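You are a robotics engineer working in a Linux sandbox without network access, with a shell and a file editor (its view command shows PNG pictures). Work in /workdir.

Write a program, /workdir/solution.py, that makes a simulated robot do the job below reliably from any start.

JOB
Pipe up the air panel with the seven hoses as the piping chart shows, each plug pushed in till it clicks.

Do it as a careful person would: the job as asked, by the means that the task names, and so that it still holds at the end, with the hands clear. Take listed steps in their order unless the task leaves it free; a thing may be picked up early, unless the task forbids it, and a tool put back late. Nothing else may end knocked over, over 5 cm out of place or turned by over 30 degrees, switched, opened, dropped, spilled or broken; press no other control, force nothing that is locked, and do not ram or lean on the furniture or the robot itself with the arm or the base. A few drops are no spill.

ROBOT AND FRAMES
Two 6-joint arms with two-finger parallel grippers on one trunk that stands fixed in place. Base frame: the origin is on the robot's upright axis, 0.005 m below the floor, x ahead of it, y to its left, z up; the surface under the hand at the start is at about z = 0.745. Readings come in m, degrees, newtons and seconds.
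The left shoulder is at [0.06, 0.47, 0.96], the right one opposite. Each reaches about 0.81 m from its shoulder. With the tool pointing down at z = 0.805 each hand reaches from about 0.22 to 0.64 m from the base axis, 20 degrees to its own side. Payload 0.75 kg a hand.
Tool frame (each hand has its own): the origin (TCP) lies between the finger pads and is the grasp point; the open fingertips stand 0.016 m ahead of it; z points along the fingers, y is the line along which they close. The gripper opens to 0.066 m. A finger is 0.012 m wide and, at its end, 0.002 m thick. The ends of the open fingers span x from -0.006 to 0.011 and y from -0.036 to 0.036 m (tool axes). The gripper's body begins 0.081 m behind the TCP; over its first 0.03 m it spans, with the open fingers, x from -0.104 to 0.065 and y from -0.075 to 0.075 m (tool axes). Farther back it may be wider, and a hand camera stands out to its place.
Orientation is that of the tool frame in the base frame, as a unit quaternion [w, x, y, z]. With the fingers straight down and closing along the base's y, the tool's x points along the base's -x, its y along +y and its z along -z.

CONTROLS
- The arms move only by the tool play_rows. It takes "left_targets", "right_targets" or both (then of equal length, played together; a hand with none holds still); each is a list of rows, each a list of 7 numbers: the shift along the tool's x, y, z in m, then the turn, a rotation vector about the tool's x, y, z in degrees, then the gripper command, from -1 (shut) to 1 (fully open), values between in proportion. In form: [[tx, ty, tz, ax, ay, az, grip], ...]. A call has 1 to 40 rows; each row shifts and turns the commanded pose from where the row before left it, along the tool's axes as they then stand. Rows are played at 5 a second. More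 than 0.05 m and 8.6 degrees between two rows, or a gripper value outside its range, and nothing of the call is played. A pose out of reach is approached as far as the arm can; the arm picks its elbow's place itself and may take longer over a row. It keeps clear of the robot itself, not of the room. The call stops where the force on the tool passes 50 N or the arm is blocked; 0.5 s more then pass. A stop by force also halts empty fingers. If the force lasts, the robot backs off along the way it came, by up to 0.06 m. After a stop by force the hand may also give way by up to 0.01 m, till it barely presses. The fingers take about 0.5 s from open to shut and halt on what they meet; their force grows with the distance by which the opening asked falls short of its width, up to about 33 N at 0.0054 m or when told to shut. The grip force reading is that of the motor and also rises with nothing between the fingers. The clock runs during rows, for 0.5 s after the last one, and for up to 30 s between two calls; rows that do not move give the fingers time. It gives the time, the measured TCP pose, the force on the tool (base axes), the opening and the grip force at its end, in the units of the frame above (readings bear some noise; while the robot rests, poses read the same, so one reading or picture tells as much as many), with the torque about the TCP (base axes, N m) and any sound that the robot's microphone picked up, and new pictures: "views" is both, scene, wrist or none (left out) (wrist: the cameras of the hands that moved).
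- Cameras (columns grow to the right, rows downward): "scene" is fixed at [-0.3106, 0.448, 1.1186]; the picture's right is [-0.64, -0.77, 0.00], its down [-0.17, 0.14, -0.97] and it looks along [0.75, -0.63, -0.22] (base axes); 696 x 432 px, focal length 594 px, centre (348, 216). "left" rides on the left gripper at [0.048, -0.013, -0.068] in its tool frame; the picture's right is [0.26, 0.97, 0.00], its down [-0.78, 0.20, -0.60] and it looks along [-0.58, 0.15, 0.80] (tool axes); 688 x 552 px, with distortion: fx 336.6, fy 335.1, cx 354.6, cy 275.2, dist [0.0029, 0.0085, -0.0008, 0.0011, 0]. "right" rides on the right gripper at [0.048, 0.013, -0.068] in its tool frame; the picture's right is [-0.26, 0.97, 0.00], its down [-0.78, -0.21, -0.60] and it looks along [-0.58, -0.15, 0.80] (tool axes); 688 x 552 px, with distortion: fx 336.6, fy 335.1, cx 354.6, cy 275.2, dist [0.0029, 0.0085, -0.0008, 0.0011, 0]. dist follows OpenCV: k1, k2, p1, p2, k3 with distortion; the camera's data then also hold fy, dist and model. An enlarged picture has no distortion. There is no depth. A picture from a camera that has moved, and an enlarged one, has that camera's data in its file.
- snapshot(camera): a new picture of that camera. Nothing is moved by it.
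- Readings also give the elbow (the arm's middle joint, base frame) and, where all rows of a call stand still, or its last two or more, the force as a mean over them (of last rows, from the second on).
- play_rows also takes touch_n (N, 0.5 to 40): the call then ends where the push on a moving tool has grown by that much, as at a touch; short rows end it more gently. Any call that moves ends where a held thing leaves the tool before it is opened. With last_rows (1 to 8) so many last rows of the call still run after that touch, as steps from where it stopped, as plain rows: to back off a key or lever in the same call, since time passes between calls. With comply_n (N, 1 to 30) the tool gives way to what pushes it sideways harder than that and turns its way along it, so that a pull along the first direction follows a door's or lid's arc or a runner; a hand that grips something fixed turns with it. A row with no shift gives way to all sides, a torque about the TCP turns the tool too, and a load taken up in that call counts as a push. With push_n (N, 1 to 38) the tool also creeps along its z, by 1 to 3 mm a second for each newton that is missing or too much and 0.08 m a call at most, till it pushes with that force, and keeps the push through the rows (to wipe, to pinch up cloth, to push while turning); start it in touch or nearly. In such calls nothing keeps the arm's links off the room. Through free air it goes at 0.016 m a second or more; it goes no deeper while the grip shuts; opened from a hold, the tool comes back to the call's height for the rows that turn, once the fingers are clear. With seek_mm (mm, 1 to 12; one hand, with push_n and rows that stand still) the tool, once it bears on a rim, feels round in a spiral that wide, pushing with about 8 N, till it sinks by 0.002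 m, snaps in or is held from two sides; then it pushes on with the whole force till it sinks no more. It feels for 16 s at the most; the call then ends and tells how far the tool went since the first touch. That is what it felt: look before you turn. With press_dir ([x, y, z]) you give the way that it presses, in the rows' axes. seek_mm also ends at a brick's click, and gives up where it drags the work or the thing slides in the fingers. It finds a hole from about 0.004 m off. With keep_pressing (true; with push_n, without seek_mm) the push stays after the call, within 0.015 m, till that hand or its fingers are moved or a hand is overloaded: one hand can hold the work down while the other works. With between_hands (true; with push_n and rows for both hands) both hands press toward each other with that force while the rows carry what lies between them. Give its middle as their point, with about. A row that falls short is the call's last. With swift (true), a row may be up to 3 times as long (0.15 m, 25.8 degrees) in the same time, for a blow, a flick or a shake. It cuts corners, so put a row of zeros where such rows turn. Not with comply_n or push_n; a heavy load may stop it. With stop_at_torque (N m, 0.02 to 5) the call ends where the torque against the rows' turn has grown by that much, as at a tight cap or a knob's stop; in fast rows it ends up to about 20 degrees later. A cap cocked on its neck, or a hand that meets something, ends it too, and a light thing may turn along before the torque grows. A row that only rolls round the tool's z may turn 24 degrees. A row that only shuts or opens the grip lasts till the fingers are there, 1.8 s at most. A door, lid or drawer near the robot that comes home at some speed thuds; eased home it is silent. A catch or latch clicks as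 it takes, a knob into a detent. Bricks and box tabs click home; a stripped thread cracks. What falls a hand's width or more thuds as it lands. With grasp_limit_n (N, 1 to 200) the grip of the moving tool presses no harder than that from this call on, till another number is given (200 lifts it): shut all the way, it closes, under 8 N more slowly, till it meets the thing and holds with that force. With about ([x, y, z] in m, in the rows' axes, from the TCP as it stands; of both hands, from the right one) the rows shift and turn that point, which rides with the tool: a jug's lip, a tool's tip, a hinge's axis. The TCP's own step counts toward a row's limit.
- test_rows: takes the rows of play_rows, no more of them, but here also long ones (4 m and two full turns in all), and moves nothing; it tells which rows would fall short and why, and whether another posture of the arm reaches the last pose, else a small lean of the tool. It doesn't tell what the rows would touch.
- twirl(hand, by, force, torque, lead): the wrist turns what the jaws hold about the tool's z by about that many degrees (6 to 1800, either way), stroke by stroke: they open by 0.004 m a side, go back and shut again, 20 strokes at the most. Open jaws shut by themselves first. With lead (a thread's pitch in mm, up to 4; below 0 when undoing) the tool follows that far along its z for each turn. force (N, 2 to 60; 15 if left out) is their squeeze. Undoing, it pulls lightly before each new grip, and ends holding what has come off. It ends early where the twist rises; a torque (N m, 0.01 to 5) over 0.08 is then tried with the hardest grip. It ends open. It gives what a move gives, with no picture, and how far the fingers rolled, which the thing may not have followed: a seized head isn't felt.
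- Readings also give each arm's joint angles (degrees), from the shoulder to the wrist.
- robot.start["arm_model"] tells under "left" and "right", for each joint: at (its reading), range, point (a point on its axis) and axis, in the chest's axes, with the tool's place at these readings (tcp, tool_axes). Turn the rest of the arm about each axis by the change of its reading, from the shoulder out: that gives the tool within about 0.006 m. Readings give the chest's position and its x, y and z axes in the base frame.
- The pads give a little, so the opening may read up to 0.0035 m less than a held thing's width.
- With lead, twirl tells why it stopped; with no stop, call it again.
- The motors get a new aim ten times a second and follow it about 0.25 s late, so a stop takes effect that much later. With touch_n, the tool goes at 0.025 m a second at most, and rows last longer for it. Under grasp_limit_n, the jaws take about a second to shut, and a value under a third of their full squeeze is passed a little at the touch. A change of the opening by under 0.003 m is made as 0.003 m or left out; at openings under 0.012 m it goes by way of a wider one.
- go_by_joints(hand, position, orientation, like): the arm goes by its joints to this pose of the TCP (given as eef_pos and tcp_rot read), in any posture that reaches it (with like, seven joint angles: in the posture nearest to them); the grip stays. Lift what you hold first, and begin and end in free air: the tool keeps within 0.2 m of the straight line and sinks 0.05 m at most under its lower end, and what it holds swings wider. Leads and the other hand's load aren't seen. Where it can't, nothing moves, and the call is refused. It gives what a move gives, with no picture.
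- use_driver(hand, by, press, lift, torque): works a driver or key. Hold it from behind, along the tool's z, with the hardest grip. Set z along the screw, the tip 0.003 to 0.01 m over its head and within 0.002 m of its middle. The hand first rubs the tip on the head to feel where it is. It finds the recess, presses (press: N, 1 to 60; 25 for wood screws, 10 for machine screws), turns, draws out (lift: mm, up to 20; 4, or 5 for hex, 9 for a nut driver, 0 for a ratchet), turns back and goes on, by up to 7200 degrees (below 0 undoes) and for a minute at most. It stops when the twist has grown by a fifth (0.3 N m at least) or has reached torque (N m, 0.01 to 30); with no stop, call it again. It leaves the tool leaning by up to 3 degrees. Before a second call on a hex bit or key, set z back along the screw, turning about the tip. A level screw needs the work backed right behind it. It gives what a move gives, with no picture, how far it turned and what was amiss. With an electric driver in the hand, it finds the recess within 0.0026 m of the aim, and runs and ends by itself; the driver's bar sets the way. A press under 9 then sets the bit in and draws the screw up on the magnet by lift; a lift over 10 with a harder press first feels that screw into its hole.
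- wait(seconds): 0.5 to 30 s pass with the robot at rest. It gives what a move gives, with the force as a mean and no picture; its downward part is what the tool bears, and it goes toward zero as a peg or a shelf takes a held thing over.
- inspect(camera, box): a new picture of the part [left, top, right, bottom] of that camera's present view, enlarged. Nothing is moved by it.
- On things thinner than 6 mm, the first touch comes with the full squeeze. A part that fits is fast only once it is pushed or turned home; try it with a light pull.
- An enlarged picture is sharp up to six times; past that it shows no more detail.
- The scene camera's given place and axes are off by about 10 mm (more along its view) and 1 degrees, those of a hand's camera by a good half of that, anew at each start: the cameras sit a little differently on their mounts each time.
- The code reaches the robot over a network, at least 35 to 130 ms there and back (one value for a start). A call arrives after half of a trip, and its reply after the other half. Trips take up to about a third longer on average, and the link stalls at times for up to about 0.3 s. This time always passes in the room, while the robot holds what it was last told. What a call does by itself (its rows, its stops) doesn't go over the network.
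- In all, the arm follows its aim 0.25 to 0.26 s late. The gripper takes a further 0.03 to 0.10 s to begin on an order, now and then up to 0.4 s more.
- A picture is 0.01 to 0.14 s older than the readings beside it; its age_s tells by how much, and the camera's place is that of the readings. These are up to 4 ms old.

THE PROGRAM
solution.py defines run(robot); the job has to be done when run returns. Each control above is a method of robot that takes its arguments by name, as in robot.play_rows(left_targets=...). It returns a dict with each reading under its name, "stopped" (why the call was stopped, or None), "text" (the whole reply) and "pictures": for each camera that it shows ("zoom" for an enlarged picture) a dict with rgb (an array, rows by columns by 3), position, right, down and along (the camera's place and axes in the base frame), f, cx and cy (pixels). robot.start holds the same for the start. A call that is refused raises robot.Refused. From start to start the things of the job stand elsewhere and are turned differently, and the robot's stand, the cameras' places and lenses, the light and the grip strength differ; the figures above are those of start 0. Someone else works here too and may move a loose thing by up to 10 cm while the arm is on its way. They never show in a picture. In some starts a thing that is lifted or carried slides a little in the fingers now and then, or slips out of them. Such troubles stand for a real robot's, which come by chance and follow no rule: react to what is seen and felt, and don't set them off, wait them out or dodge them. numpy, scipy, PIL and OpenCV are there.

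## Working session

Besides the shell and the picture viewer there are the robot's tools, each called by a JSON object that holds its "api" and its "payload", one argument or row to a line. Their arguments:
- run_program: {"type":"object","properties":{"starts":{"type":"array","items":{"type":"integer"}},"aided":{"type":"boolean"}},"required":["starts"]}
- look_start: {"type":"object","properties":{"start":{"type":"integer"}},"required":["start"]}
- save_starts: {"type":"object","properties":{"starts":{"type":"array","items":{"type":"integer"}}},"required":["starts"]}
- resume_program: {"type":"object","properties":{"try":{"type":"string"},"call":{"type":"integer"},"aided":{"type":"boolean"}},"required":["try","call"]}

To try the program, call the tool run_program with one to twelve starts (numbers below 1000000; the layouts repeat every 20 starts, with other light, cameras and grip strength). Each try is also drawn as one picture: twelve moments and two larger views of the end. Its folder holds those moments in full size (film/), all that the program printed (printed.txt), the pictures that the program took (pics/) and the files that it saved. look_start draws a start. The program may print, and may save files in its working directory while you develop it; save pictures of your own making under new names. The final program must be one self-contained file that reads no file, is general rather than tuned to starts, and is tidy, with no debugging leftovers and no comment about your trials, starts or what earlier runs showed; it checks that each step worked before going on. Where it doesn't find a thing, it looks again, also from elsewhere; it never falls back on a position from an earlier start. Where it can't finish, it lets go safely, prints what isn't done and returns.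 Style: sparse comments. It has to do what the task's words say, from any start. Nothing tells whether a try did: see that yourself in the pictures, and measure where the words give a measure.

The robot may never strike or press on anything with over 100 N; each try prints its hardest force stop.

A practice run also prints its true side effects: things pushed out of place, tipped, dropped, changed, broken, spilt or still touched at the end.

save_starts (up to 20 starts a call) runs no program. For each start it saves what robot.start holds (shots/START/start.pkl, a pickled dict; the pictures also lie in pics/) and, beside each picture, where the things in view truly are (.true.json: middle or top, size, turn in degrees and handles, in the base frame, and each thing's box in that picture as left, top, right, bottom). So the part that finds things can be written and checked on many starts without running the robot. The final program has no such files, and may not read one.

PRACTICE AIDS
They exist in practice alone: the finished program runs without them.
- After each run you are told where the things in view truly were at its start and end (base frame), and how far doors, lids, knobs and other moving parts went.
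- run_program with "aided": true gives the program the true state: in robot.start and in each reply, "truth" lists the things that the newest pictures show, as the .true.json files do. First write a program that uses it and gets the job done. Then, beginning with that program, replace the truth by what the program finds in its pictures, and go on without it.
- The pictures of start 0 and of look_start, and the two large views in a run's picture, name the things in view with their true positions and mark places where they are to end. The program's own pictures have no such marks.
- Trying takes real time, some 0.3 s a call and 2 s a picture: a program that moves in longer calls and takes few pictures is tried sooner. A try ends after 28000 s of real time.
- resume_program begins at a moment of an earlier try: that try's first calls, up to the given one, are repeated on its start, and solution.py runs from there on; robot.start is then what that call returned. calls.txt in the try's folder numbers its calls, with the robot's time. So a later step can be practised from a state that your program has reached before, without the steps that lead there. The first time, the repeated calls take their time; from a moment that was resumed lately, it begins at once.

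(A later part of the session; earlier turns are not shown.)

```bash
cd /workdir && cat src/a_base.py src/b_arm.py
```

```text
"""Pipe up the air panel: calibrate on its labels, trace the hoses, push each plug home."""
import itertools
from collections import namedtuple

import cv2
import numpy as np
from scipy import ndimage as ndi
from scipy.optimize import least_squares
from scipy.spatial.transform import Rotation

MM = 0.001
UP = np.array([0.0, 0.0, 1.0])
JOINTS = [0, 1, 3, 4, 5, 6]

PORTS = ["REGULATOR OUT", "MANIFOLD IN", "MANIFOLD 1", "MANIFOLD 2", "START 1 IN", "START 1 OUT",
         "START 2 IN", "START 2 OUT", "VALVE P", "VALVE X", "VALVE A", "VALVE B",
         "CYLINDER DOWN", "CYLINDER UP"]
CHART = [("blue", 0, 1), ("blue", 3, 8), ("yellow", 2, 4), ("yellow", 5, 6), ("yellow", 7, 9),
         ("red", 10, 12), ("green", 11, 13)]

# Proportions of the panel and the plugs; their size and place are measured.
# Panel axes: x into the ports, y along the row of labels, z up from the manifold's top.
PORT_Y = np.array([4.4, -52, -89.73, -127.56, -176.87, -214.86, -267.4, -305.56, -365.9,
                   -404.24, -442.51, -480.8, -536.02, -634.72]) * MM
LABEL_Z = np.array([5.7] + [0] * 7 + [1.9] * 4 + [7.8] * 2) * MM
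LABEL_SIZE = np.array([12.35, 28.5]) * MM
CORNERS = np.array([[1, 1], [1, -1], [-1, -1], [-1, 1]]) * 0.5
LABELS = np.c_[0 * PORT_Y, PORT_Y, LABEL_Z][:, None] + np.c_[CORNERS * LABEL_SIZE, np.zeros(4)]
MOUTHS = np.c_[np.full(14, -19.9 * MM), PORT_Y, np.full(14, -13.6 * MM)]
TABLE_Z = -44.2 * MM
SLEEVE_R, SLEEVE_HALF, STEM_END, FERRULE_END = 6.6 * MM, 12.35 * MM, 25 * MM, 20 * MM
BEVEL, BORE_R, STEM_R, HOSE_R = 0.45 * MM, 3.7 * MM, 3 * MM, 2 * MM
PINCH = 12 * MM  # the opening as read with a sleeve between the pads
# One finger in tool axes, from its inner face outward: its end, and a section farther back.
FINGER = np.array([[-1.8, 0, 16], [8, 0, 16], [8, 2, 16], [-1.8, 2, 16],
                   [-13.5, 3.6, -14], [13.9, 3.6, -14], [13.9, 16, -14], [-13.5, 16, -14]]) * MM


class Trouble(Exception):
    """A step has not worked; the hand is to let go and the table to be looked at again."""


def need(ok, what):
    if not ok:
        raise Trouble(what)


def rot(w):
    return Rotation.from_rotvec(w).as_matrix()


def rotvec(R):
    return Rotation.from_matrix(R).as_rotvec()


def unit(v):
    return v / (np.linalg.norm(v, axis=-1, keepdims=True) + 1e-12)


def norm(v):
    return np.linalg.norm(v, axis=-1)


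def apply(R, v):
    return np.einsum("...ij,...j->...i", R, v)


def wrap(a):
    return (a + np.pi) % (2 * np.pi) - np.pi


def heading(a):
    return np.stack([np.cos(a), np.sin(a), 0 * np.asarray(a)], -1)


def grid(*axes):
    return [v.ravel() for v in np.meshgrid(*axes, indexing="ij")]


def sample(image, uv):
    return ndi.map_coordinates(image, [uv[..., 1], uv[..., 0]], order=1, mode="nearest")


def tool_axes(yaw=0.0, pitch=0.0, roll=0.0):
    """Fingers down, leaning by pitch toward the heading yaw and rolled about it (degrees)."""
    angles = np.stack(np.broadcast_arrays(yaw, roll, -np.asarray(pitch)), -1)
    return Rotation.from_euler("ZXY", angles, degrees=True).as_matrix() * [-1, 1, -1]


def fingers(opening, length=1.0):
    one = np.r_[FINGER[:4], FINGER[:4] + length * (FINGER[4:] - FINGER[:4])] + [0, opening / 2, 0]
    return np.array([one, one * [1, -1, 1]])


class Chain:
    """Kinematics of one arm; all methods take batches."""

    def __init__(self, model, chest):
        self.at = np.radians(model["at"])[JOINTS]
        self.range = np.radians(model["range"])[JOINTS]
        self.points = np.array(model["point"])[JOINTS] + chest
        self.axes = unit(np.array(model["axis"])[JOINTS])
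        self.skews = np.cross(np.eye(3), self.axes[:, None])
        self.tcp = np.array(model["tcp"]) + chest
        self.tool = rot(rotvec(np.array(model["tool_axes"]).T))
        self.shoulder = self.points[1]

    def frames(self, q):
        turn = (np.asarray(q) - self.at)[..., None, None]
        steps = np.eye(3) + np.sin(turn) * self.skews + (1 - np.cos(turn)) * (self.skews @ self.skews)
        R, t = np.eye(3), np.zeros(3)
        axes, points = np.zeros((2,) + turn.shape[:-2] + (3,))
        for i in range(6):
            axes[..., i, :], points[..., i, :] = R @ self.axes[i], R @ self.points[i] + t
            R = R @ steps[..., i, :, :]
            t = points[..., i, :] - R @ self.points[i]
        return R @ self.tcp + t, R @ self.tool, axes, points

    def fk(self, q):
        return self.frames(q)[:2]

    def jacobian(self, q):
        p, R, axes, points = self.frames(q)
        return p, R, np.swapaxes(np.concatenate([np.cross(axes, p[..., None, :] - points), axes], -1), -1, -2)

    def ik(self, p, R, q):
        for _ in range(40):
            p1, R1, J = self.jacobian(q)
            e = np.concatenate([p - p1, rotvec(R @ np.swapaxes(R1, -1, -2))], -1)
            if np.abs(e).max() < 1e-6:
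                break
            Jt = np.swapaxes(J, -1, -2)
            d = np.linalg.solve(Jt @ J + 2e-5 * np.eye(6), Jt @ e[..., None])[..., 0]
            q = q + d * 0.4 / np.maximum(0.4, np.abs(d).max(-1, keepdims=True))
        return q, np.abs(e).max(-1) < 1e-4

    def solve(self, p, R):
        """Elbow-up posture for a pose, and how far it is from trouble (radians; < 0: unusable)."""
        p, R = np.asarray(p, float), np.asarray(R)
        out = p - 0.2 * R[..., 2] - self.shoulder
        bearing = np.arctan2(out[..., 1], out[..., 0])
        roll = wrap(np.arctan2(-R[..., 1, 0], -R[..., 0, 0]) - bearing)
        sign = np.sign(self.axes[0, 2])
        seed = np.stack(np.broadcast_arrays(sign * bearing, 0.3, 1.4, 0.0, 1.2, roll * self.roll_sign()), -1)
        q, ok = self.ik(p, R, seed)
        q = wrap(q)
        room = np.minimum(q - self.range[:, 0], self.range[:, 1] - q).min(-1)
        room = np.minimum.reduce([room, q[..., 2] - 0.45, q[..., 4] - 0.15, 1.5 - np.abs(q[..., 3])])
        return q, np.where(ok, room, -1.0)

    def roll_sign(self):
        return -np.sign(self.axes[5] @ self.tool[:, 2])

    def weight_torque(self, q):
        p, R, axes, points = self.frames(q)
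        upper = 0.35 * points[..., 1, :] + 0.65 * points[..., 2, :]
        fore = 0.4 * points[..., 2, :] + 0.6 * points[..., 4, :]
        torque = 0
        for weight, last, centre in ((7.8, 1, upper), (7.2, 2, fore), (7.8, 5, p + R @ [-0.008, 0, -0.11])):
            moment = np.cross(centre[..., None, :] - points, -weight * UP)
            torque = torque + (axes * moment).sum(-1) * (np.arange(6) <= last)
        return torque


class View:
    """A picture of a hand's camera; place and axes are set from the arm's calibration."""

    def __init__(self, picture, arm):
        self.rgb, self.arm, self.q, self.opening = picture["rgb"], arm, arm.q.copy(), arm.opening
        self.focal = np.array([picture["f"], picture.get("fy", picture["f"])], float)
        self.centre = np.array([picture["cx"], picture["cy"]], float)
        self.dist = np.array(picture.get("dist", np.zeros(5)), float)
        self.size = np.array(self.rgb.shape[1::-1])
        self.ids, self.corners, self.quads = np.zeros(0, int), np.zeros((0, 4, 2)), None
        self.place()

    def place(self):
        self.eye, self.R = self.arm.camera(self.q)

    def pixels(self, local):
        n = local[..., :2] / np.maximum(local[..., 2:], 1e-3)
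        k1, k2, p1, p2, k3 = self.dist
        x, y = n[..., 0], n[..., 1]
        r2 = np.minimum(x * x + y * y, 3.0)
        gain = 1 + r2 * (k1 + r2 * (k2 + r2 * k3))
        bent = np.stack([x * gain + 2 * p1 * x * y + p2 * (r2 + 2 * x * x),
                         y * gain + 2 * p2 * x * y + p1 * (r2 + 2 * y * y)], -1)
        return bent * self.focal + self.centre

    def project(self, points):
        return self.pixels((points - self.eye) @ self.R)

    def normalised(self, uv):
        K = np.array([[self.focal[0], 0, self.centre[0]], [0, self.focal[1], self.centre[1]], [0, 0, 1]])
        uv = np.asarray(uv, float)
        return cv2.undistortPoints(uv.reshape(-1, 1, 2), K, self.dist).reshape(uv.shape)

    def on_level(self, n, z):
        rays = np.insert(n, 2, 1.0, -1) @ self.R.T
        return self.eye + rays * ((z - self.eye[2]) / np.minimum(rays[..., 2:], -1e-3))

    def inside(self, uv, margin=3):
        return ((uv > margin) & (uv < self.size - 1 - margin)).all(-1)

    def hidden(self, uv):
        t, M = self.arm.mount()
        hulls = [cv2.convexHull(np.float32(f)) for f in self.pixels((fingers(self.opening, 1.5) - t) @ M)]
        behind = np.array([max(cv2.pointPolygonTest(h, (float(u), float(v)), True) for h in hulls)
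                           for u, v in uv]) > -0.005 * self.focal[0]
        if self.arm.pinch and abs(self.opening - PINCH) < 2 * MM:
            whole, mask = self.arm.pinch
            behind |= sample(mask, whole.pixels(np.insert(self.normalised(uv), 2, 1.0, -1))) > 0.5
        return behind


class Arm:
    """One arm. Poses are true ones; q and cmd are in the motors' own readings."""

    # Joint offsets, give under weight, shift and turn of the camera, blur of label edges.
    SPREAD = np.r_[[0.035] * 6, [0.004] * 3, [0.01] * 3, [0.007] * 3, [0.012] * 3, 0.3]
    STIFFNESS = np.array([70.0, 265, 230, 54, 112, 30])

    def __init__(self, robot, name):
        start = robot.start
        self.robot, self.name, self.side = robot, name, 1 if name == "left" else -1
        self.chain = Chain(start["arm_model"][name], np.array(start["chest position"]))
        picture = start["pictures"][name]
        self.mount_t = self.chain.tool.T @ (picture["position"] - self.chain.tcp)
        self.mount_R = self.chain.tool.T @ self.camera_axes(picture)
        self.par = np.zeros(len(self.SPREAD))
        self.play = np.radians([0.36, 0.8, 0.5, 0.25, 0.15, 0.25])
        self.grip, self.parked, self.clicked = 1.0, False, False
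        self.other = self.blind = self.pinch = self.lead = None
        self.read(start)
        self.cmd = self.q.copy()

    @staticmethod
    def camera_axes(picture):
        return rot(rotvec(np.array([picture["right"], picture["down"], picture["along"]]).T))

    def read(self, reply):
        self.reply = reply
        self.clicked |= any(line.startswith("heard") and ("snap" in line or "click" in line)
                            for line in reply.get("text", "").splitlines())
        self.opening = reply[self.name + "_gripper_width"]
        q = np.radians(reply[self.name + "_joint angles"])[JOINTS]
        picture = reply["pictures"].get(self.name)
        if picture is None:
            w, *xyz = reply[self.name + "_tcp_rot"]
            p, R = np.array(reply[self.name + "_eef_pos"]), Rotation.from_quat([*xyz, w]).as_matrix()
            weights = np.array([1 / 0.05e-3] * 3 + [1 / 0.6e-3] * 3)
        else:
            R = self.camera_axes(picture) @ self.mount_R.T
            p = picture["position"] - R @ self.mount_t
            weights = np.array([1 / 0.04e-3] * 3 + [1 / 0.1e-3] * 3)
        p0, R0, J = self.chain.jacobian(q)
        A, e = J * weights[:, None], np.r_[p - p0, rotvec(R @ R0.T)] * weights
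        self.q = q + np.linalg.solve(A.T @ A + np.eye(6) / 0.5e-3 ** 2, A.T @ e)

    def true_joints(self, q, par=None):
        par = self.par if par is None else par
        return q + par[:6] + par[6:12] * self.chain.weight_torque(q)

    def reading_for(self, true):
        q = true - self.par[:6]
        return q - self.par[6:12] * self.chain.weight_torque(q)

    def mount(self, par=None):
        par = self.par if par is None else par
        return self.mount_t + par[12:15], rot(par[15:18]) @ self.mount_R

    def pose(self):
        return self.chain.fk(self.true_joints(self.q))

    def camera(self, q, par=None):
        p, R = self.chain.fk(self.true_joints(q, par))
        t, M = self.mount(par)
        return p + R @ t, R @ M

    def rows(self, commands):
        p, R = self.chain.fk(np.vstack([self.cmd, commands]))
        back = np.swapaxes(R[:-1], -1, -2)
        return np.c_[apply(back, np.diff(p, axis=0)), np.degrees(rotvec(back @ R[1:])), np.full(len(back), self.grip)]

    def send(self, commands, learn=0.0, **options):
        """Play motor commands; True unless stopped. Rows are relative to a command that can't be
        read, so after free moves its estimate is drawn toward what the joints' lag implies."""
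        commands = np.atleast_2d(commands)
        before = np.vstack([self.cmd, commands])
        for first in range(0, len(commands), 40):
            part = commands[first:first + 40]
            try:
                self.read(self.robot.play_rows(**{self.name + "_targets": self.rows(part).tolist()}, **options))
            except self.robot.Refused:
                note('TROUBLE refused', traceback.format_exc())  # dbg
                return False
            self.cmd, self.parked = part[-1], False
            if self.reply["stopped"]:
                self.cmd = self.q.copy()
                return False
        if learn:
            lag, last = self.cmd - self.q, before[-1] - before[max(0, len(before) - 5)]
            expected = np.where(np.abs(last) > 0.002, np.sign(last) * self.play, np.clip(lag, -self.play, self.play))
            gain = 1.0 if np.abs(expected - lag).max() > 0.03 else learn * np.array([1, 1, 1, 0.7, 0.7, 0.7])
            self.cmd = self.cmd + gain * (expected - lag)
        return True

    def sweep(self, command, pace=1.0, start=None):
        start = self.cmd if start is None else start
        p, R = self.chain.fk(np.linspace(start, command, 21))
        rows = 20 * max(norm(np.diff(p, axis=0)).max() / 0.045,
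                        norm(rotvec(np.swapaxes(R[:-1], -1, -2) @ R[1:])).max() / 0.14) / pace
        steps = np.r_[0.5, np.ones(max(0, int(np.ceil(rows - 1.3)))), 0.6, 0.2] if rows > 0.3 else np.ones(1)
        return start + (np.cumsum(steps) / steps.sum())[:, None] * (command - start)

    def goal(self, p, R):
        true, room = self.chain.solve(p, R)
        return self.reading_for(true) if room > -0.1 else None

    def move(self, p, R, pace=1.0, straight=False, **options):
        goal = self.goal(p, R)
        if goal is None:
            return False
        commands = self.sweep(goal + self.play * np.clip((goal - self.q) / 0.002, -1, 1), pace)
        if straight:
            part = (norm(commands - self.cmd) / max(1e-9, norm(commands[-1] - self.cmd)))[:, None]
            seeds = self.q + part * (goal - self.q)
            ends = self.chain.fk(np.array([self.q, goal]))[0]
            path, ok = self.chain.ik(ends[0] + part * (ends[1] - ends[0]), self.chain.fk(seeds)[1], seeds)
            if ok.all():
                commands = commands + path - seeds
        return self.send(commands, learn=0.6, **options)

    def approach(self, p, R, way, run_up=7 * MM, within=0.6 * MM, **options):
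        """Come to a pose along a direction so that every joint ends on a known side of its friction."""
        goal, back = self.goal(p, R), self.goal(p - way * run_up, R)
        if goal is None or back is None:
            return False
        sense = np.sign(goal - back + 1e-9)
        back = goal - sense * np.maximum(np.abs(goal - back), np.radians([0.25, 0.2, 0.25, 0.5, 0.5, 0.5]))
        self.lead = sense * self.play
        for n in range(7):
            first = self.sweep(back + self.play * np.sign(back - self.q), 0.5)
            last = self.lead + back + np.array([0, 0.35, 0.7, 0.9, 1])[:, None] * (goal - back)
            if not self.send(np.vstack([first, last]), learn=0.65, **options):
                return False
            miss = self.pose()[0] - p
            if max(norm(miss - way * (miss @ way)), abs(miss @ way) / 2) < within + n * 0.3 * MM:
                return True
        return False

    def advance(self, shift, count=3, **options):
        """Go on from an approach by a shift, the joints keeping their lag."""
        p, R = self.chain.fk(self.q)
        path = self.chain.ik(p + np.linspace(0, 1, count + 1)[1:, None] * shift, R, np.tile(self.q, (count, 1)))[0]
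        return self.send(path + self.cmd - self.q, **options)

    def bend(self, force, point):
        """How far the soft joints give under a force at a point."""
        p, _, J = self.chain.jacobian(self.true_joints(self.q))
        return J.T @ np.r_[force, np.cross(point - p, force)] / self.STIFFNESS

    def set_opening(self, width):
        self.grip = float(np.clip(width / 0.033 - 1, -1, 1))

    def open_to(self, width):
        self.set_opening(width)
        return self.send([self.cmd, self.cmd])

    def view(self):
        return View(self.reply["pictures"][self.name], self)

    def zoom(self, view, point, factor):
        half = view.size / factor / 2
        centre = np.clip(view.project(point), half, view.size - half)
        box = [int(v) for v in (*(centre - half), *(centre + half))]
        return View(self.robot.inspect(camera=self.name, box=box)["pictures"]["zoom"], self)

    def facing(self, point, distance, R):
        """TCP place from which the camera sees the point between the fingers."""
        t = self.mount()[0]
        return point - R @ (t - unit(t) * distance)

    def park(self):
        if not self.parked:
            self.parked = self.move([0.33, 0.52 * self.side, 1.0], tool_axes())
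```

```bash
cd /workdir && cat src/c_panel.py src/e_cal.py
```

```text
def edge_offsets(field, uv, normals, reach, step=0.5):
    """Where the field falls most steeply along each normal: offsets (pixels) and slopes."""
    s = np.arange(-reach, reach + 0.01, step)
    at = uv[:, None] + s[:, None] * normals[:, None]
    slope = -np.gradient(sample(field, at), step, axis=1)
    peak = slope.max(1)
    w = np.maximum(slope - 0.5 * peak[:, None], 0) * (np.abs(s - s[slope.argmax(1)][:, None]) < 3) + 1e-9
    return (w * s).sum(1) / w.sum(1), peak


def refine_quad(field, quad):
    for _ in range(2):
        lines = []
        for a, b in zip(quad, np.roll(quad, -1, 0)):
            length, along = norm(b - a), unit(b - a)
            out = np.array([along[1], -along[0]])
            out *= np.sign(out @ (a - quad.mean(0)))
            trim = min(2.5, length / 4)
            t = np.linspace(trim, length - trim, max(4, int(length / 1.5)))
            e, _ = edge_offsets(field, a + t[:, None] * along, np.tile(out, (len(t), 1)), 3, 0.25)
            miss = 0 * t
            for _ in range(4):
                line = np.polyfit(t, e, 1, w=1 / np.hypot(1, miss / 0.25))
                miss = e - np.polyval(line, t)
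            if np.median(np.abs(miss)) > 0.3:
                return None
            lines.append(np.cross([*(a + line[1] * out), 1], [*(b + np.polyval(line, length) * out), 1]))
        corners = np.cross(np.roll(lines, 1, 0), lines)
        if np.abs(corners[:, :2] - quad * corners[:, 2:]).max() > 6 * np.abs(corners[:, 2]).min():
            return None
        quad = corners[:, :2] / corners[:, 2:]
    return quad


def find_labels(view):
    """Corners of the yellow, lettered rectangles, in normalised picture coordinates."""
    f = cv2.GaussianBlur(view.rgb.astype(np.float32), (0, 0), 0.7)
    yellow = np.minimum(f[..., 0], f[..., 1]) - f[..., 2]
    mask = ((yellow > 35) & (yellow > 0.28 * f.max(2))).astype(np.uint8)
    found = []
    for contour in cv2.findContours(mask, cv2.RETR_EXTERNAL, cv2.CHAIN_APPROX_NONE)[0]:
        hull = cv2.convexHull(contour)
        area = cv2.contourArea(hull)
        if area < 130 or len(hull) < 4 or cv2.contourArea(contour) < 0.55 * area:
            continue
        quad = cv2.approxPolyN(hull, 4, ensure_convex=True).reshape(-1, 2).astype(np.float32)
        if len(quad) != 4 or cv2.contourArea(quad) > 1.15 * area or not view.inside(quad).all():
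            continue
        inner = cv2.fillConvexPoly(0 * mask, np.int32(np.round(0.2 * quad.mean(0) + 0.8 * quad)), 1)
        dark, light = np.percentile(f[..., 1][inner > 0], [4, 70])
        quad = refine_quad(yellow, quad.astype(float)) if dark < 0.75 * light else None
        if quad is not None:
            found.append(view.normalised(quad))
    return found


def corner_order(corners, model):
    return norm((model - model.mean(0))[:, None] - (corners - corners.mean(0))).argmin(1)


def finger_mask(views):
    """The large patches low in the picture that stay dark from view to view."""
    light = np.percentile([v.rgb.max(2) for v in views], 80, axis=0)
    dark = ndi.label(ndi.binary_opening(light < 0.54 * np.percentile(light[:300], 80)))[0]
    return (dark > 0) & (np.bincount(dark[200:].ravel(), minlength=dark.max() + 1)[dark] > 0.02 * dark.size)


def find_fingertips(arm, views):
    """The fingertips' corners in tool axes and where the camera sees them."""
    view, dark = views[0], finger_mask(views)
    light = np.percentile([v.rgb.max(2) for v in views], 65, axis=0).astype(np.float32)
    shade = -np.minimum(cv2.GaussianBlur(light, (0, 0), 0.8), 0.85 * np.median(light[:120]))
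    arm.blind = ndi.binary_dilation(dark, iterations=5)
    to_edge = ndi.distance_transform_edt(dark) + ndi.distance_transform_edt(~dark)
    t, M = arm.mount()
    shape = fingers(view.opening, 0.6)

    def corners(d):
        return (shape - t - d[:3]) @ rot(d[3:]) @ M

    edges = []
    for k, uv in enumerate(view.pixels(corners(np.zeros(6)))):
        hull = cv2.convexHull(np.float32(uv), returnPoints=False).ravel()
        edges += [(k, a, b) for a, b in zip(hull, np.roll(hull, 1)) if min(a, b) < 4 and norm(uv[a] - uv[b]) > 15]
    k, a, b = np.repeat(edges, 10, axis=0).T
    part = np.tile(np.linspace(0.15, 0.85, 10), len(edges))[:, None]

    def outline(d):
        uv = view.pixels(corners(d))
        normals = unit(uv[k, b] - uv[k, a])[:, ::-1] * [1, -1]
        normals *= np.sign((normals * (uv[k, a] - uv.mean(1)[k])).sum(1))[:, None]
        return uv[k, a] + part * (uv[k, b] - uv[k, a]), normals

    shifts = np.transpose(grid(*[np.arange(-22, 23, 2) * MM] * 3))
    samples = (shape[k, a] + part * (shape[k, b] - shape[k, a]))[::2]
    gaps = [sample(to_edge, view.pixels((point - t - shifts) @ M)) for point in samples]
    d = np.r_[shifts[np.sum(np.square(gaps), axis=0).argmin()], np.zeros(3)]
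    for reach in (12, 5, 3):
        uv, normals = outline(d)
        seen = uv + edge_offsets(shade, uv, normals, reach)[0][:, None] * normals
        fit = least_squares(lambda x: np.r_[((outline(x)[0] - seen) * normals).sum(1), x[:3] / 0.01, x[3:] / 0.005],
                            d, x_scale=MM, loss="cauchy", f_scale=reach / 4)
        d = fit.x
    local = corners(d)[:, :2].reshape(-1, 3)
    note('  tips', arm.name, d[:3] * 1000, np.percentile(np.abs(fit.fun), [50, 85, 100]))  # dbg
    if np.percentile(np.abs(fit.fun), 85) > 2.5:
        return None
    return shape[:, :2].reshape(-1, 3), local[:, :2] / local[:, 2:]


class Panel:
    """Place, turn and size of the panel, fitted together with the errors of both arms."""

    FOCAL = 336

    def __init__(self, arms, views):
        self.arms, self.views, self.tips = arms, views, {}
        self.par = np.array([0.55, 0.25, 0.785, 0.0, 1.0])

    def world(self, points, par=None):
        par = self.par if par is None else par
        return (points * par[4]) @ rot(UP * par[3]).T + par[:3]

    def local(self, points):
        n = points.shape[-1]
        return (points - self.par[:n]) @ rot(UP * self.yaw)[:n, :n]

    @property
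    def scale(self):
        return self.par[4]

    @property
    def yaw(self):
        return self.par[3]

    @property
    def inward(self):
        return heading(self.yaw)

    @property
    def table(self):
        return self.par[2] + TABLE_Z * self.scale

    def mouth(self, port):
        return self.world(MOUTHS[port])

    def guess(self):
        """Name the labels by the pattern of their gaps, before anything is calibrated."""
        rows = []
        for view in self.views:
            view.quads = find_labels(view)
            quads = np.reshape(view.quads, (-1, 4, 2))
            xy = view.on_level(quads, self.par[2])[..., :2]
            flat = (np.abs(np.ptp(xy, axis=1) / LABEL_SIZE - 1.05) < [0.45, 0.25]).all(1)
            if flat.sum() >= 4:
                rows.append((view, quads[flat], xy[flat]))
        if not rows:
            return False
        middles, gains = np.arange(-0.4, 0.4, 0.002), np.arange(0.85, 1.2, 0.01)
        model = middles[:, None, None] + gains[:, None] * (PORT_Y - PORT_Y.mean())
        scores = [np.maximum(0, 1 - (np.abs(model[..., None] - xy[..., 1].mean(1)).min(2) / 0.006) ** 2).sum(-1)
                  for _, _, xy in rows]
        best = sum(ndi.maximum_filter(s, (21, 13)) for s in scores)
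        i, j = np.unravel_index(ndi.gaussian_filter(best, 3).argmax(), best.shape)
        near = (np.abs(middles - middles[i]) < 0.027)[:, None] & (np.abs(gains - gains[j]) < 0.1)
        front = []
        for (view, quads, xy), score in zip(rows, scores):
            gaps = np.abs(model[np.unravel_index((score * near).argmax(), score.shape)][:, None] - xy[..., 1].mean(1))
            x = xy[..., 0].mean(1)
            keep = np.flatnonzero((gaps.min(0) < 0.007) & (np.abs(x - np.median(x)) < 0.04))
            if len(keep) >= 4:
                view.ids = gaps.argmin(0)[keep]
                view.corners = np.array([quads[k, corner_order(xy[k], CORNERS * LABEL_SIZE)] for k in keep])
                front.append(np.median(x[keep]))
        if len({i for view in self.views for i in view.ids}) < 9:
            return False
        self.par[:2] = np.median(front), middles[i] - PORT_Y.mean() * gains[j]
        self.par[4] = gains[j]
        self.fit()
        return True

    def match(self, view, slack):
        """Name the labels of a view from the calibration; slack in metres."""
        if view.quads is None:
            view.quads = find_labels(view)
        local = (self.world(LABELS) - view.eye) @ view.R
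        depth = np.maximum(local[..., 2:], 1e-3)
        model, ids, corners = local[..., :2] / depth, [], []
        for quad in view.quads:
            i = norm(model.mean(1) - quad.mean(0)).argmin()
            quad = quad[corner_order(quad, model[i])]
            miss = (quad - model[i]) * depth[i]
            shift, pixel = miss.mean(0), depth[i, 0, 0] / view.focal[0]
            if norm(shift) < slack and np.abs(miss - shift).max() < 0.4 * MM + 0.1 * slack + pixel:
                ids.append(i)
                corners.append(quad)
        view.ids, view.corners = np.array(ids, int), np.array(corners).reshape(-1, 4, 2)
        return len(ids)

    @staticmethod
    def label_misses(points, corners, eye, R, blur):
        local = (points - eye[..., None, :]) @ R
        n = local[..., :2] / local[..., 2:]
        return n - (unit(np.roll(n, 1, 1) - n) + unit(np.roll(n, -1, 1) - n)) * blur - corners

    def fit(self):
        data = []
        for arm in self.arms:
            views = [v for v in self.views if v.arm is arm and len(v.ids)]
            if views:
                owner = np.concatenate([[k] * len(v.ids) for k, v in enumerate(views)])
                data.append((arm, np.array([v.q for v in views]), owner, np.concatenate([v.ids for v in views]),
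                             np.concatenate([v.corners for v in views]), np.array([v.focal[0] for v in views])[owner]))

        def misses(x):
            labels, out = self.world(LABELS, x[:5]), [(x[:5] - self.par) / [0.1, 0.1, 0.05, 0.1, 0.1]]
            for (arm, q, owner, ids, corners, focal), par in zip(data, x[5:].reshape(len(data), -1)):
                eye, R = arm.camera(q, par)
                blur = (par[18] / focal)[:, None, None]
                e = self.FOCAL * self.label_misses(labels[ids], corners, eye[owner], R[owner], blur)
                shared = np.stack([np.bincount(owner, v) / np.bincount(owner) for v in e.mean(1).T], -1)
                out += [2.5 * (e - shared[owner, None]).ravel(), 1.5 * shared.ravel(), par / Arm.SPREAD]
                if self.tips.get(arm):
                    points, seen = self.tips[arm]
                    t, M = arm.mount(par)
                    local = (points - t) @ M
                    out.append(2 * self.FOCAL * (local[:, :2] / local[:, 2:] - seen).ravel())
            return np.concatenate(out)

        x = np.concatenate([self.par] + [d[0].par for d in data])
        x = least_squares(misses, x, x_scale=np.r_[[0.01] * 5, np.tile(Arm.SPREAD, len(data))],
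                          loss="soft_l1", f_scale=2.0, max_nfev=15).x
        self.par = x[:5]
        for d, par in zip(data, x[5:].reshape(len(data), -1)):
            d[0].par = par
        for view in self.views:
            view.place()
        return np.median(np.abs(misses(x)))

    def settle(self, view):
        """Correct the view's own place by the labels that it shows."""
        if not self.match(view, 9 * MM):
            return
        points, blur = self.world(LABELS)[view.ids], view.arm.par[18] / view.focal[0]

        def misses(d):
            e = self.label_misses(points, view.corners, view.eye + d[:3], view.R @ rot(d[3:]), blur)
            return np.r_[e.ravel() * view.focal[0] / 0.25, d[:3] / (0.7 * MM), d[3:] / 0.003]

        d = least_squares(misses, np.zeros(6), x_scale=MM, loss="soft_l1", f_scale=2.0).x
        view.eye, view.R = view.eye + d[:3], view.R @ rot(d[3:])


STATIONS = [0.63, 0.49, 0.35, 0.21, 0.07, -0.07, -0.21, -0.35, -0.49, -0.63]
LOOKOUTS = [0.385, 0.42, 0.35]


def overlook(arms, stations, x, opening=0.066):
    """Pictures of the table from over these values of y."""
    views = {}
    for arm in sorted(arms, key=lambda a: a.parked):
        R = tool_axes(0, -22, -9 * arm.side)
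        own = sorted((y for y in stations if y * arm.side > 0), key=abs)
        if own and abs(arm.pose()[0][1]) > abs(np.mean(own)):
            own.reverse()
        for y in own:
            if abs(y) < 0.3:
                arm.other.park()
            arm.set_opening(opening)
            if arm.move(arm.facing(np.array([x, y, 0.74]), 0.31, R), R, views="wrist"):
                views[y] = arm.view()
    return views


def learn_pinch(arm):
    """See what the fingers hide from the camera when they stand as they do round a plug."""
    arm.open_to(PINCH)
    views = list(overlook([arm], np.array([0.31, 0.42]) * arm.side, LOOKOUTS[0], PINCH).values())
    if views:
        arm.pinch = views[0], np.float32(ndi.binary_dilation(finger_mask(views), iterations=2))
        cv2.imwrite('pinch_%s.jpg' % arm.name, np.uint8(views[0].rgb[..., ::-1] * 0.7 + arm.pinch[1][..., None] * [0, 0, 70])); note('  pinch', [v.opening for v in views])  # dbg
    arm.open_to(0.066)


def calibrate(arms, panel):
    """Look at the labels from many sides to learn the arms' errors; True if the pictures agree."""
    slants = [(35, 0, 0, 0.2), (-35, 5, 10, 0.14), (0, -20, -10, 0.13), (50, 0, -15, 0.17), (-40, 5, -20, 0.2),
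              (0, 15, -10, 0.25)]
    for arm in sorted(arms, key=lambda a: a.parked):
        arm.other.park()
        learn_pinch(arm)
        own = [i for i in range(14) if panel.mouth(i)[1] * arm.side > -0.05][::arm.side]
        plan = [(own[k * len(own) // 6], *slant) for k, slant in enumerate(slants)]
        plan += [(i, 0, 15, -np.clip(30 - 90 * panel.mouth(i)[1] * arm.side, 0, 30), 0.135) for i in own[::-1]]
        for k, (i, yaw, pitch, roll, distance) in enumerate(plan):
            R = tool_axes(yaw * arm.side, pitch, roll * arm.side)
            target = panel.world(LABELS[i].mean(0)) - 0.02 * panel.inward
            if arm.move(arm.facing(target, distance, R), R, views="wrist"):
                panel.views.append(arm.view())
                panel.match(panel.views[-1], 14 * MM)
            if k in (1, 4):
                panel.fit()
        panel.tips[arm] = find_fingertips(arm, [v for v in panel.views if v.arm is arm])
    for slack in (8 * MM, 4 * MM):
        panel.fit()
        for view in panel.views:
            panel.match(view, slack)
    return panel.fit() < 1.0


def find_panel(arms):
    for x in LOOKOUTS:
        for arm in arms:
            arm.par[:] = 0
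        survey = overlook(arms, STATIONS[1:-1], x)
        panel = Panel(arms, list(survey.values()))
        if panel.guess() and calibrate(arms, panel):
            return panel, survey
    raise Trouble("the panel isn't found")
```

```bash
cd /workdir && cat src/d_plug.py src/h_hand.py
```

```text
TINTS = {"blue": (-1, 0, 1), "yellow": (0.5, 0.5, -1), "red": (1, -0.7, -0.3), "green": (-0.8, 1, -0.2)}
# Hue and its leeway (degrees), and the chroma that counts in full.
HUES = {"blue": (218, 38, 0.38), "yellow": (49, 30, 0.5), "red": (-2, 30, 0.42), "green": (135, 42, 0.22)}


def colour_scores(rgb, grey):
    r, g, b = np.moveaxis(cv2.GaussianBlur(rgb.astype(np.float32), (0, 0), 0.6) / np.float32(grey), -1, 0)
    chroma = r - (g + b) / 2 + 0.866j * (g - b)
    size, hue = np.abs(chroma), np.angle(chroma)
    return np.array([np.clip((size - 0.04) / full, 0, 1)
                     * np.clip(2.2 * (1 - np.abs(wrap(hue - np.radians(middle))) / np.radians(leeway)), 0, 1)
                     for middle, leeway, full in HUES.values()], np.float32)


def sleeve_outline(centre, axis, eye, scale):
    """Points of the sleeve's silhouette and the tangents there."""
    r, half = (SLEEVE_R - BEVEL) * scale, (SLEEVE_HALF - BEVEL) * scale
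    ahead = (eye - centre) @ axis
    toward = eye - centre - ahead * axis
    graze = np.arccos(min(0.99, r / norm(toward)))
    u = unit(toward)
    w = np.cross(axis, u)
    along = np.linspace(-0.88, 0.88, 12) * half
    arcs = [np.pi + np.r_[-1.3:-0.75:5j, 0.75:1.3:5j] if ahead * end > half + 0.05 * norm(toward)
            else np.linspace(-0.7, 0.7, 10) * graze for end in (-1, 1)]
    angle = np.r_[[graze] * 12, [-graze] * 12, arcs[0], arcs[1]][:, None]
    t = np.r_[along, along, [-half] * 10, [half] * 10][:, None]
    tangents = np.where(np.arange(44)[:, None] < 24, axis, np.cos(angle) * w - np.sin(angle) * u)
    points = centre + t * axis + r * (np.cos(angle) * u + np.sin(angle) * w)
    out = unit(np.cross(tangents, points - eye))
    return points + BEVEL * scale * out * np.sign((out * (points - centre)).sum(1))[:, None], tangents


def cauchy(miss, scale):
    return np.sign(miss) * scale * np.sqrt(np.log1p((miss / scale) ** 2))


def fit_sleeve(view, colour, centre, frame, spread, scale, search):
    """Fit a plug's sleeve to its edges. frame: columns along, across and over the plug;
    spread: how far it may lie off along these, and be turned about the last two."""
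    field = cv2.GaussianBlur(view.rgb.astype(np.float32) @ np.float32(TINTS[colour]), (0, 0), 1.0)

    def placed(d):
        return centre + frame @ d[:3], rot(frame[:, 1:] @ d[3:]) @ frame[:, 0]

    d, visible, reach = np.zeros(5), [], search * view.focal[0] / norm(centre - view.eye)
    while True:
        c, a = placed(d)
        points, tangents = sleeve_outline(c, a, view.eye, scale)
        uv = view.project(points)
        normals = unit(view.project(points + 1e-4 * tangents) - uv)[:, ::-1] * [1, -1]
        normals *= np.sign(((uv - view.project(c)) * normals).sum(1))[:, None]
        offsets, slope = edge_offsets(field, uv, normals, reach)
        free, seen = view.inside(uv) & ~view.hidden(uv), uv + offsets[:, None] * normals
        good = free & ~view.hidden(seen) & (slope > max(1.5, 0.2 * np.percentile(slope, 80)))
        visible.append(free.sum())

        def misses(x):
            return ((view.project(sleeve_outline(*placed(x), view.eye, scale)[0]) - seen) * normals).sum(1)

        soft = max(0.5, reach / 6)
        d = least_squares(lambda x: np.r_[cauchy(misses(x)[good], soft), 0.5 * x / spread], d,
                          x_scale=spread, max_nfev=12).x
        if reach <= 3:
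            view.dbg = (view.project(sleeve_outline(*placed(d), view.eye, scale)[0]), seen[good])  # dbg
            agreeing = (good & (np.abs(misses(d)) < 1.0)).sum()
            return (*placed(d), (agreeing + 2) / (max(visible[0], visible[-1]) + 3))
        reach = max(3, reach / 2)


def find_sleeve(view, colour, centre, frame, spread, scale):
    fits = []
    for search in (4.5 * MM, 2 * MM, 9 * MM):
        fits.append(fit_sleeve(view, colour, centre, frame, np.array(spread), scale, search))
        if fits[-1][2] > 0.8:
            break
    return max(fits, key=lambda fit: fit[2])


def fit_bore(view, mouth, inward, scale):
    """Where the port's mouth is seen, from the inner edge of its blue ring; None if unsure."""
    field = -cv2.GaussianBlur(view.rgb.astype(np.float32) @ np.float32(TINTS["blue"]), (0, 0), 1.2)
    angle = np.linspace(0, 2 * np.pi, 48, endpoint=False)[:, None]
    spokes = np.cos(angle) * np.cross(UP, inward) + np.sin(angle) * UP
    rim = view.project(mouth + spokes * BORE_R * scale)
    normals = unit(np.roll(rim, 1, 0) - np.roll(rim, -1, 0))[:, ::-1] * [1, -1]
    normals *= np.sign(((rim - rim.mean(0)) * normals).sum(1))[:, None]
    per_mm = MM * view.focal[0] / ((mouth - view.eye) @ view.R[:, 2])
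    shifts = np.transpose(grid(*[np.arange(-3.5, 3.6, 0.25) * per_mm] * 2))[:, None]
    inner, outer = (sample(field, rim + shifts + side * normals) for side in (-0.4 * per_mm, 0.4 * per_mm))
    shift = shifts[np.clip(inner - outer, -25, 25).sum(1).argmax(), 0]
    for reach in (5, 3):
        uv = rim + shift
        offsets, slope = edge_offsets(field, uv, normals, reach)
        good = (slope > max(1.5, 0.3 * np.percentile(slope, 80))) & ~view.hidden(uv) & view.inside(uv)
        if good.sum() < 18:
            return None
        A = np.c_[normals, np.ones(48)][good]
        fit = least_squares(lambda d: np.r_[A @ d - offsets[good], d[2]], np.zeros(3), loss="cauchy", f_scale=0.7)
        shift = shift + fit.x[:2]
    view.dbg = (rim + shift, (uv + offsets[:, None] * normals)[good])  # dbg
    if (np.abs(fit.fun) < 1.2).sum() < 18:
        return None
    ray = unit(view.R @ np.r_[view.normalised(view.project(mouth) + shift), 1])
    return view.eye + ray * ((mouth - view.eye) @ ray)


class Hand:
    """What one arm does with plugs and hoses."""

    def __init__(self, arm, panel):
        self.arm, self.panel = arm, panel

    def go_over(self, p, R):
        arm = self.arm
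        arm.other.park()
        arm.set_opening(0.03)
        need(arm.move(p - 0.1 * R[:, 2] + 0.025 * UP, R), "can't get there")
        need(arm.move(p + 0.048 * UP, R, 0.7, views="wrist"), "can't get over it")
        return arm.view()

    def measure_loose(self, plug, R):
        """Look closely at a lying plug: its middle and its heading."""
        view = self.arm.zoom(self.go_over(grip_point(plug.centre, R, SLEEVE_R), R), plug.centre, 3)
        centre, axis, quality = find_sleeve(view, plug.colour, plug.centre, rot(UP * plug.angle),
                                            [0.005, 0.005, 0.003, 0.03, 0.15], self.panel.scale)
        note('  loose', (centre - plug.centre) * 1000, 'turn', round(np.degrees(wrap(np.arctan2(axis[1], axis[0]) - plug.angle)), 1), 'tilt', round(axis[2] * 57, 1), 'q', round(quality, 2)); draw(view, 'a')  # dbg
        need(quality > 0.5 and norm((centre - plug.centre)[:2]) < 9 * MM, "the plug isn't where it was")
        return centre, np.arctan2(axis[1], axis[0])

    def measure_hose(self, colour, point, R):
        """Look closely at a hose: where its middle lies across its run."""
        view = self.go_over(grip_point(point, R, HOSE_R), R)
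        along, across = np.linspace(-4, 4, 9), np.arange(-9, 9.1, 0.5)
        spots = laid_out(patch(along, across), point, bearing(R[:, 1]) + np.pi / 2)
        spots = np.c_[spots, np.full(len(spots), point[2])].reshape(len(across), -1, 3)
        score = colour_scores(view.rgb, np.percentile(view.rgb, 75, axis=(0, 1)))[COLOURS.index(colour)]
        profile = ndi.gaussian_filter1d(sample(score, view.project(spots)).mean(1), 3) * (1 - (across / 16) ** 2)
        note('  hose', across[profile.argmax()], profile.max().round(2), end=' ')  # dbg
        need(profile.max() > 0.15, "the hose isn't where it was")
        return spots[profile.argmax()].mean(0)

    def close(self, least, most):
        self.arm.set_opening(0)
        need(self.arm.send([self.arm.cmd]), "stopped while gripping")
        note('  width', self.arm.opening, self.arm.reply[self.arm.name + '_grasp_force'])  # dbg
        need(least <= self.arm.opening < most, "the fingers don't hold the right thing")

    def seize(self, point, R, radius, opening):
        arm, p = self.arm, grip_point(point, R, radius)
        arm.set_opening(opening)
        need(arm.approach(p + 0.012 * UP, R, -UP, within=1.3 * MM), "can't come down on it")
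        beyond = (0.5 if radius > HOSE_R else 2.5) * MM
        for _ in range(2):
            need(arm.advance(p - arm.pose()[0] - beyond * UP), "something is in the way")
            note('  down', (arm.pose()[0] - p) * 1000, end=' ')  # dbg
            if arm.pose()[0][2] - p[2] < 1 * MM - 0.4 * beyond:
                break
        self.close(max(1 * MM, 2 * radius - 4.5 * MM), 2 * radius + 1.5 * MM)

    def measure_held(self, colour, hold):
        """Where the plug sits in the fingers: its middle and axis in tool axes, and the picture used."""
        arm = self.arm
        p, R = arm.pose()
        centre, axis = p + R @ (hold[0] * [1, 0, 1]), R @ unit(hold[1] * [1, 0, 1])
        view = arm.zoom(arm.view(), centre + 6 * MM * axis, 3)
        frame = np.array([axis, R[:, 1], np.cross(axis, R[:, 1])]).T
        c, a, quality = find_sleeve(view, colour, centre, frame, [0.004, 0.0002, 0.002, 0.08, 0.012], self.panel.scale)
        hold = R.T @ (c - p), R.T @ a
        note('  hold', hold[0] * 1000, 'pitch', np.degrees(np.arctan2(hold[1][2], -hold[1][0])).round(1), 'q', round(quality, 2), arm.opening); draw(view, 'h')  # dbg
        need(quality > 0.4 and arm.opening > 9 * MM, "the plug isn't seen in the fingers")
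        need(-9 * MM < hold[0][0] < 8 * MM and hold[0][2] < 15.5 * MM, "the plug has slid in the fingers")
        return hold, view

    def carry(self, p, R, height):
        """Take what is held over to a pose, so high above the table, and let it down there."""
        arm, level = self.arm, self.panel.table + height
        here, axes = arm.pose()
        if here[2] < level - 5 * MM:
            need(arm.move(np.r_[here[:2], level], axes, 0.4), "stopped while lifting")
        need(arm.move(np.r_[p[:2], level], R, 0.45, straight=True), "stopped on the way")
        need(arm.move(p, R, 0.3), "stopped while lowering")

    def let_go(self, wider=0.0):
        """Open just enough, then rise, opening so much wider on the way."""
        arm = self.arm
        arm.open_to(max(0.013, arm.opening + 9 * MM) if arm.grip == -1 else arm.opening)
        if wider:
            arm.set_opening(arm.opening + wider)
        p, R = arm.pose()
        arm.move(p + max(0.03, self.panel.table + 0.09 - p[2]) * unit(UP - R[:, 2]), R, 0.5)

    def shift(self, colour, move):
        """Take a hose or its plug to another place on the table."""
        if move.plug:
            point = move.point + self.measure_loose(move.plug, move.R)[0] - move.plug.centre
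        else:
            point = self.measure_hose(colour, move.point, move.R)
        self.seize(point, move.R, move.radius, 2 * move.radius + 8.5 * MM)
        self.carry(grip_point(move.target, move.turned, move.radius) + 3 * MM * UP, move.turned, move.height)
        self.let_go(9 * MM if move.plug else 0.0)

    def connect(self, plug, port, pitch, roll, opening):
        """Put a plug into a port; True if it clicked."""
        arm = self.arm
        centre, angle = self.measure_loose(plug, tool_axes(np.degrees(plug.angle), pitch, roll))
        R = tool_axes(np.degrees(angle), pitch, roll)
        self.seize(centre, R, SLEEVE_R * self.panel.scale, opening)
        p, R = arm.pose()
        hold = R.T @ (centre - p), R.T @ heading(angle)
        try:
            need(arm.move(np.r_[p[:2], self.panel.table + CARRY], R, 0.4, views="wrist"), "stopped while lifting")
            insertion = Insertion(self, plug.colour, port, self.measure_held(plug.colour, hold)[0])
            insertion.enter()
        except Trouble:
            if arm.opening > 9 * MM:
                here, axes = arm.pose()
                arm.move(here - max(0, self.panel.local(here)[0] + 0.07) * self.panel.inward, axes, 0.3)
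                self.carry(p + 3 * MM * UP, R, CARRY)
            raise
        insertion.push(28)
        self.let_go()
        return arm.clicked

    def press_home(self, colour, port):
        """Push a plug that sits short in its port with the fingers behind its sleeve; True if it clicked."""
        arm, panel = self.arm, self.panel
        axis = unit(np.array([-1, 0, 0.39]))
        hold = np.array([-3.3, 0, 12.2]) * MM + SLEEVE_HALF * panel.scale * axis, axis
        insertion = Insertion(self, colour, port, hold)
        centre = insertion.mouth + (8 * MM - STEM_END * panel.scale) * panel.inward
        view = arm.zoom(self.go_over(*insertion.pose(0.02, (0, -0.01))), centre, 3)
        seen, _, quality = find_sleeve(view, colour, centre, insertion.axes, [0.004, 0.002, 0.001, 0.02, 0.02],
                                       panel.scale)
        depth, *offset = (seen - centre) @ insertion.axes + [8 * MM, 0, 0]
        note('  sits', depth * 1000, np.array(offset) * 1000, round(quality, 2), insertion.roll); draw(view, 's')  # dbg
        need(quality > 0.4, "the plug isn't seen in its port")
        arm.set_opening(0.02)
        need(arm.move(*insertion.pose(depth - 6 * MM, (offset[0], 0.02)), 0.4), "can't get over the plug")
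        need(arm.approach(*insertion.pose(depth - 2 * MM, offset), panel.inward, 5 * MM, 0.9 * MM),
             "can't get behind the sleeve")
        self.close(3.5 * MM, 2 * SLEEVE_R + 1.5 * MM)
        insertion.push(36)
        self.let_go()
        return arm.clicked
```

```bash
cd /workdir && cat src/j_job.py; cat build.sh final.sh bx.sh; ls runs/029_start609 ; ls runs/029_start609/pics | wc -l; sort runs/029_start609/printed.txt | uniq -c | sort -rn | head -20; head -30 runs/029_start609/printed.txt
```

```text
class Job:
    """Looks and acts in turn till every port has clicked and is seen to hold its plug."""

    def __init__(self, arms, panel, survey):
        self.arms, self.panel, self.table = arms, panel, Table(panel)
        self.table.take(survey)
        self.planner, self.stale = Planner(arms, self.table), set()
        self.clicked, self.presses = set(), []
        self.disturb(panel.mouth(0), panel.mouth(13), by=0.08)
        self.stale -= set(survey)

    def disturb(self, *points, by=0.02):
        """Mark the stretch of table round these points to be looked at again."""
        y = np.concatenate([np.atleast_2d(p)[:, 1] for p in points])
        self.stale |= {station for station in STATIONS if y.min() - by - 0.085 < station < y.max() + by + 0.085}

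    def look(self, everywhere=False, x=LOOKOUTS[0]):
        table = self.table
        if everywhere:
            self.disturb(self.panel.mouth(0), self.panel.mouth(13), by=0.16)
        table.take(overlook(self.arms, self.stale, x))
        self.stale = set()
        for port in [port for port in table.filled if not table.shows_plug(port)]:
            note('GONE', port)  # dbg
            del table.filled[port]
            self.clicked.discard(port)
        if not table.identify() and not everywhere:
            self.look(True)

    def seated(self, port):
        return port in self.clicked and not self.table.stands_out(port)

    def press_home(self, port):
        reach = self.planner.reach
        arm = min(self.arms, key=lambda arm: reach.push(arm, port)[2])
        note('STEP', STEPS[0], ROBOT.t, 'call', ROBOT.n, 'press', port, arm.name, 'AGAIN' * (port in self.clicked))  # dbg
        reach.failed.append((arm, port))
        self.presses.append(port)
        self.disturb(self.table.seat(port))
        if Hand(arm, self.panel).press_home(self.table.filled[port], port):
            self.clicked.add(port)

    def do(self, hose, step):
        hand, tried = Hand(step.arm, self.panel), self.planner.tried
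        show(self, hose, step)  # dbg
        if isinstance(step, Shift):
            self.disturb(hose.line, step.target)
            tried.append(step.point)
            hand.shift(hose.colour, step)
            return
        self.disturb(hose.line, self.table.seat(step.port))
        tried.append(step.plug.centre)
        if hand.connect(*step[1:]):
            self.clicked.add(step.port)
        self.table.filled[step.port] = hose.colour
        step.plug.centre = self.table.in_port(step.port).centre
        del tried[-1], tried[:2]

    def clear_hands(self):
        for arm in self.arms:
            place = arm.pose()[0]
            if place[2] < self.panel.table + 0.12:
                self.disturb(place, by=0.1)
                Hand(arm, self.panel).let_go()

    def step(self, idle):
        """Look, then do the next thing; False if nothing could be begun."""
        self.look(idle or len(self.table.filled) == len(PORTS), LOOKOUTS[idle])
        snap(self)  # dbg
        short = [port for port in self.table.filled if not self.seated(port) and self.presses.count(port) < 5]
        choice = None if short else self.planner.choose()
        if short:
            self.press_home(short[0])
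        elif choice:
            self.do(*choice)
        return bool(short or choice)

    def run(self):
        idle = 0
        for _ in range(90):
            try:
                idle = 0 if self.step(idle) else idle + 1
            except Exception as trouble:
                print(f"Trying again: {trouble}")
                note('TROUBLE', trouble, [(a.reply['stopped'] or '')[25:90] for a in self.arms], '' if isinstance(trouble, Trouble) else traceback.format_exc())  # dbg
                idle = 0 if isinstance(trouble, Trouble) else idle + 1
                self.clear_hands()
            if idle == len(LOOKOUTS) or idle and all(map(self.seated, PARTNER)):
                return


def main(robot):
    arms = [Arm(robot, "left"), Arm(robot, "right")]
    arms[0].other, arms[1].other = arms[::-1]
    job = None
    try:
        job = Job(arms, *find_panel(arms))
        note('panel', job.panel.par * [1000, 1000, 1000, 57.3, 100])  # dbg
        job.run()
    except Exception as trouble:
        print(f"Giving up: {trouble}")
    for arm in arms:
        arm.park()
    for colour, a, b in CHART:
        done = job and job.seated(a) and job.seated(b)
        print(f"{'Clicked home' if done else 'Not done'}: the {colour} hose from {PORTS[a]} to {PORTS[b]}")
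cd /workdir; cat src/[a-j]_*.py src/y_dbg.py src/y_map.py src/dev.py > solution.py
cd /workdir; cat src/[a-j]_*.py | grep -v '# dbg$' | sed 's/^def main(robot)/def run(robot)/' > solution.py
cd /workdir; cat src/[a-j]_*.py src/y_dbg.py src/y_map.py src/y_res.py src/$1.py src/dev.py > solution.py
calls.txt
film
film.png
pics
printed.txt
solution.py
1542
     47 Trying again: the plug isn't where it was
      6 Trying again: the hose isn't where it was
      2 Trying again: stopped while lowering
      1 Trying again: stopped on the way
      1 Not done: the red hose from VALVE A to CYLINDER DOWN
      1 Not done: the green hose from VALVE B to CYLINDER UP
      1 Clicked home: the yellow hose from START 2 OUT to VALVE X
      1 Clicked home: the yellow hose from START 1 OUT to START 2 IN
      1 Clicked home: the yellow hose from MANIFOLD 1 to START 1 IN
      1 Clicked home: the blue hose from REGULATOR OUT to MANIFOLD IN
      1 Clicked home: the blue hose from MANIFOLD 2 to VALVE P
Trying again: the plug isn't where it was
Trying again: the plug isn't where it was
Trying again: the hose isn't where it was
Trying again: the plug isn't where it was
Trying again: the hose isn't where it was
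Trying again: the plug isn't where it was
Trying again: the plug isn't where it was
Trying again: the plug isn't where it was
Trying again: the plug isn't where it was
Trying again: the plug isn't where it was
Trying again: the plug isn't where it was
Trying again: the plug isn't where it was
Trying again: the plug isn't where it was
Trying again: the plug isn't where it was
Trying again: the hose isn't where it was
Trying again: the plug isn't where it was
Trying again: the plug isn't where it was
Trying again: the hose isn't where it was
Trying again: the plug isn't where it was
Trying again: the plug isn't where it was
Trying again: the plug isn't where it was
Trying again: the plug isn't where it was
Trying again: the plug isn't where it was
Trying again: the plug isn't where it was
Trying again: the plug isn't where it was
Trying again: the plug isn't where it was
Trying again: the plug isn't where it was
Trying again: the plug isn't where it was
Trying again: the plug isn't where it was
Trying again: stopped on the way
```

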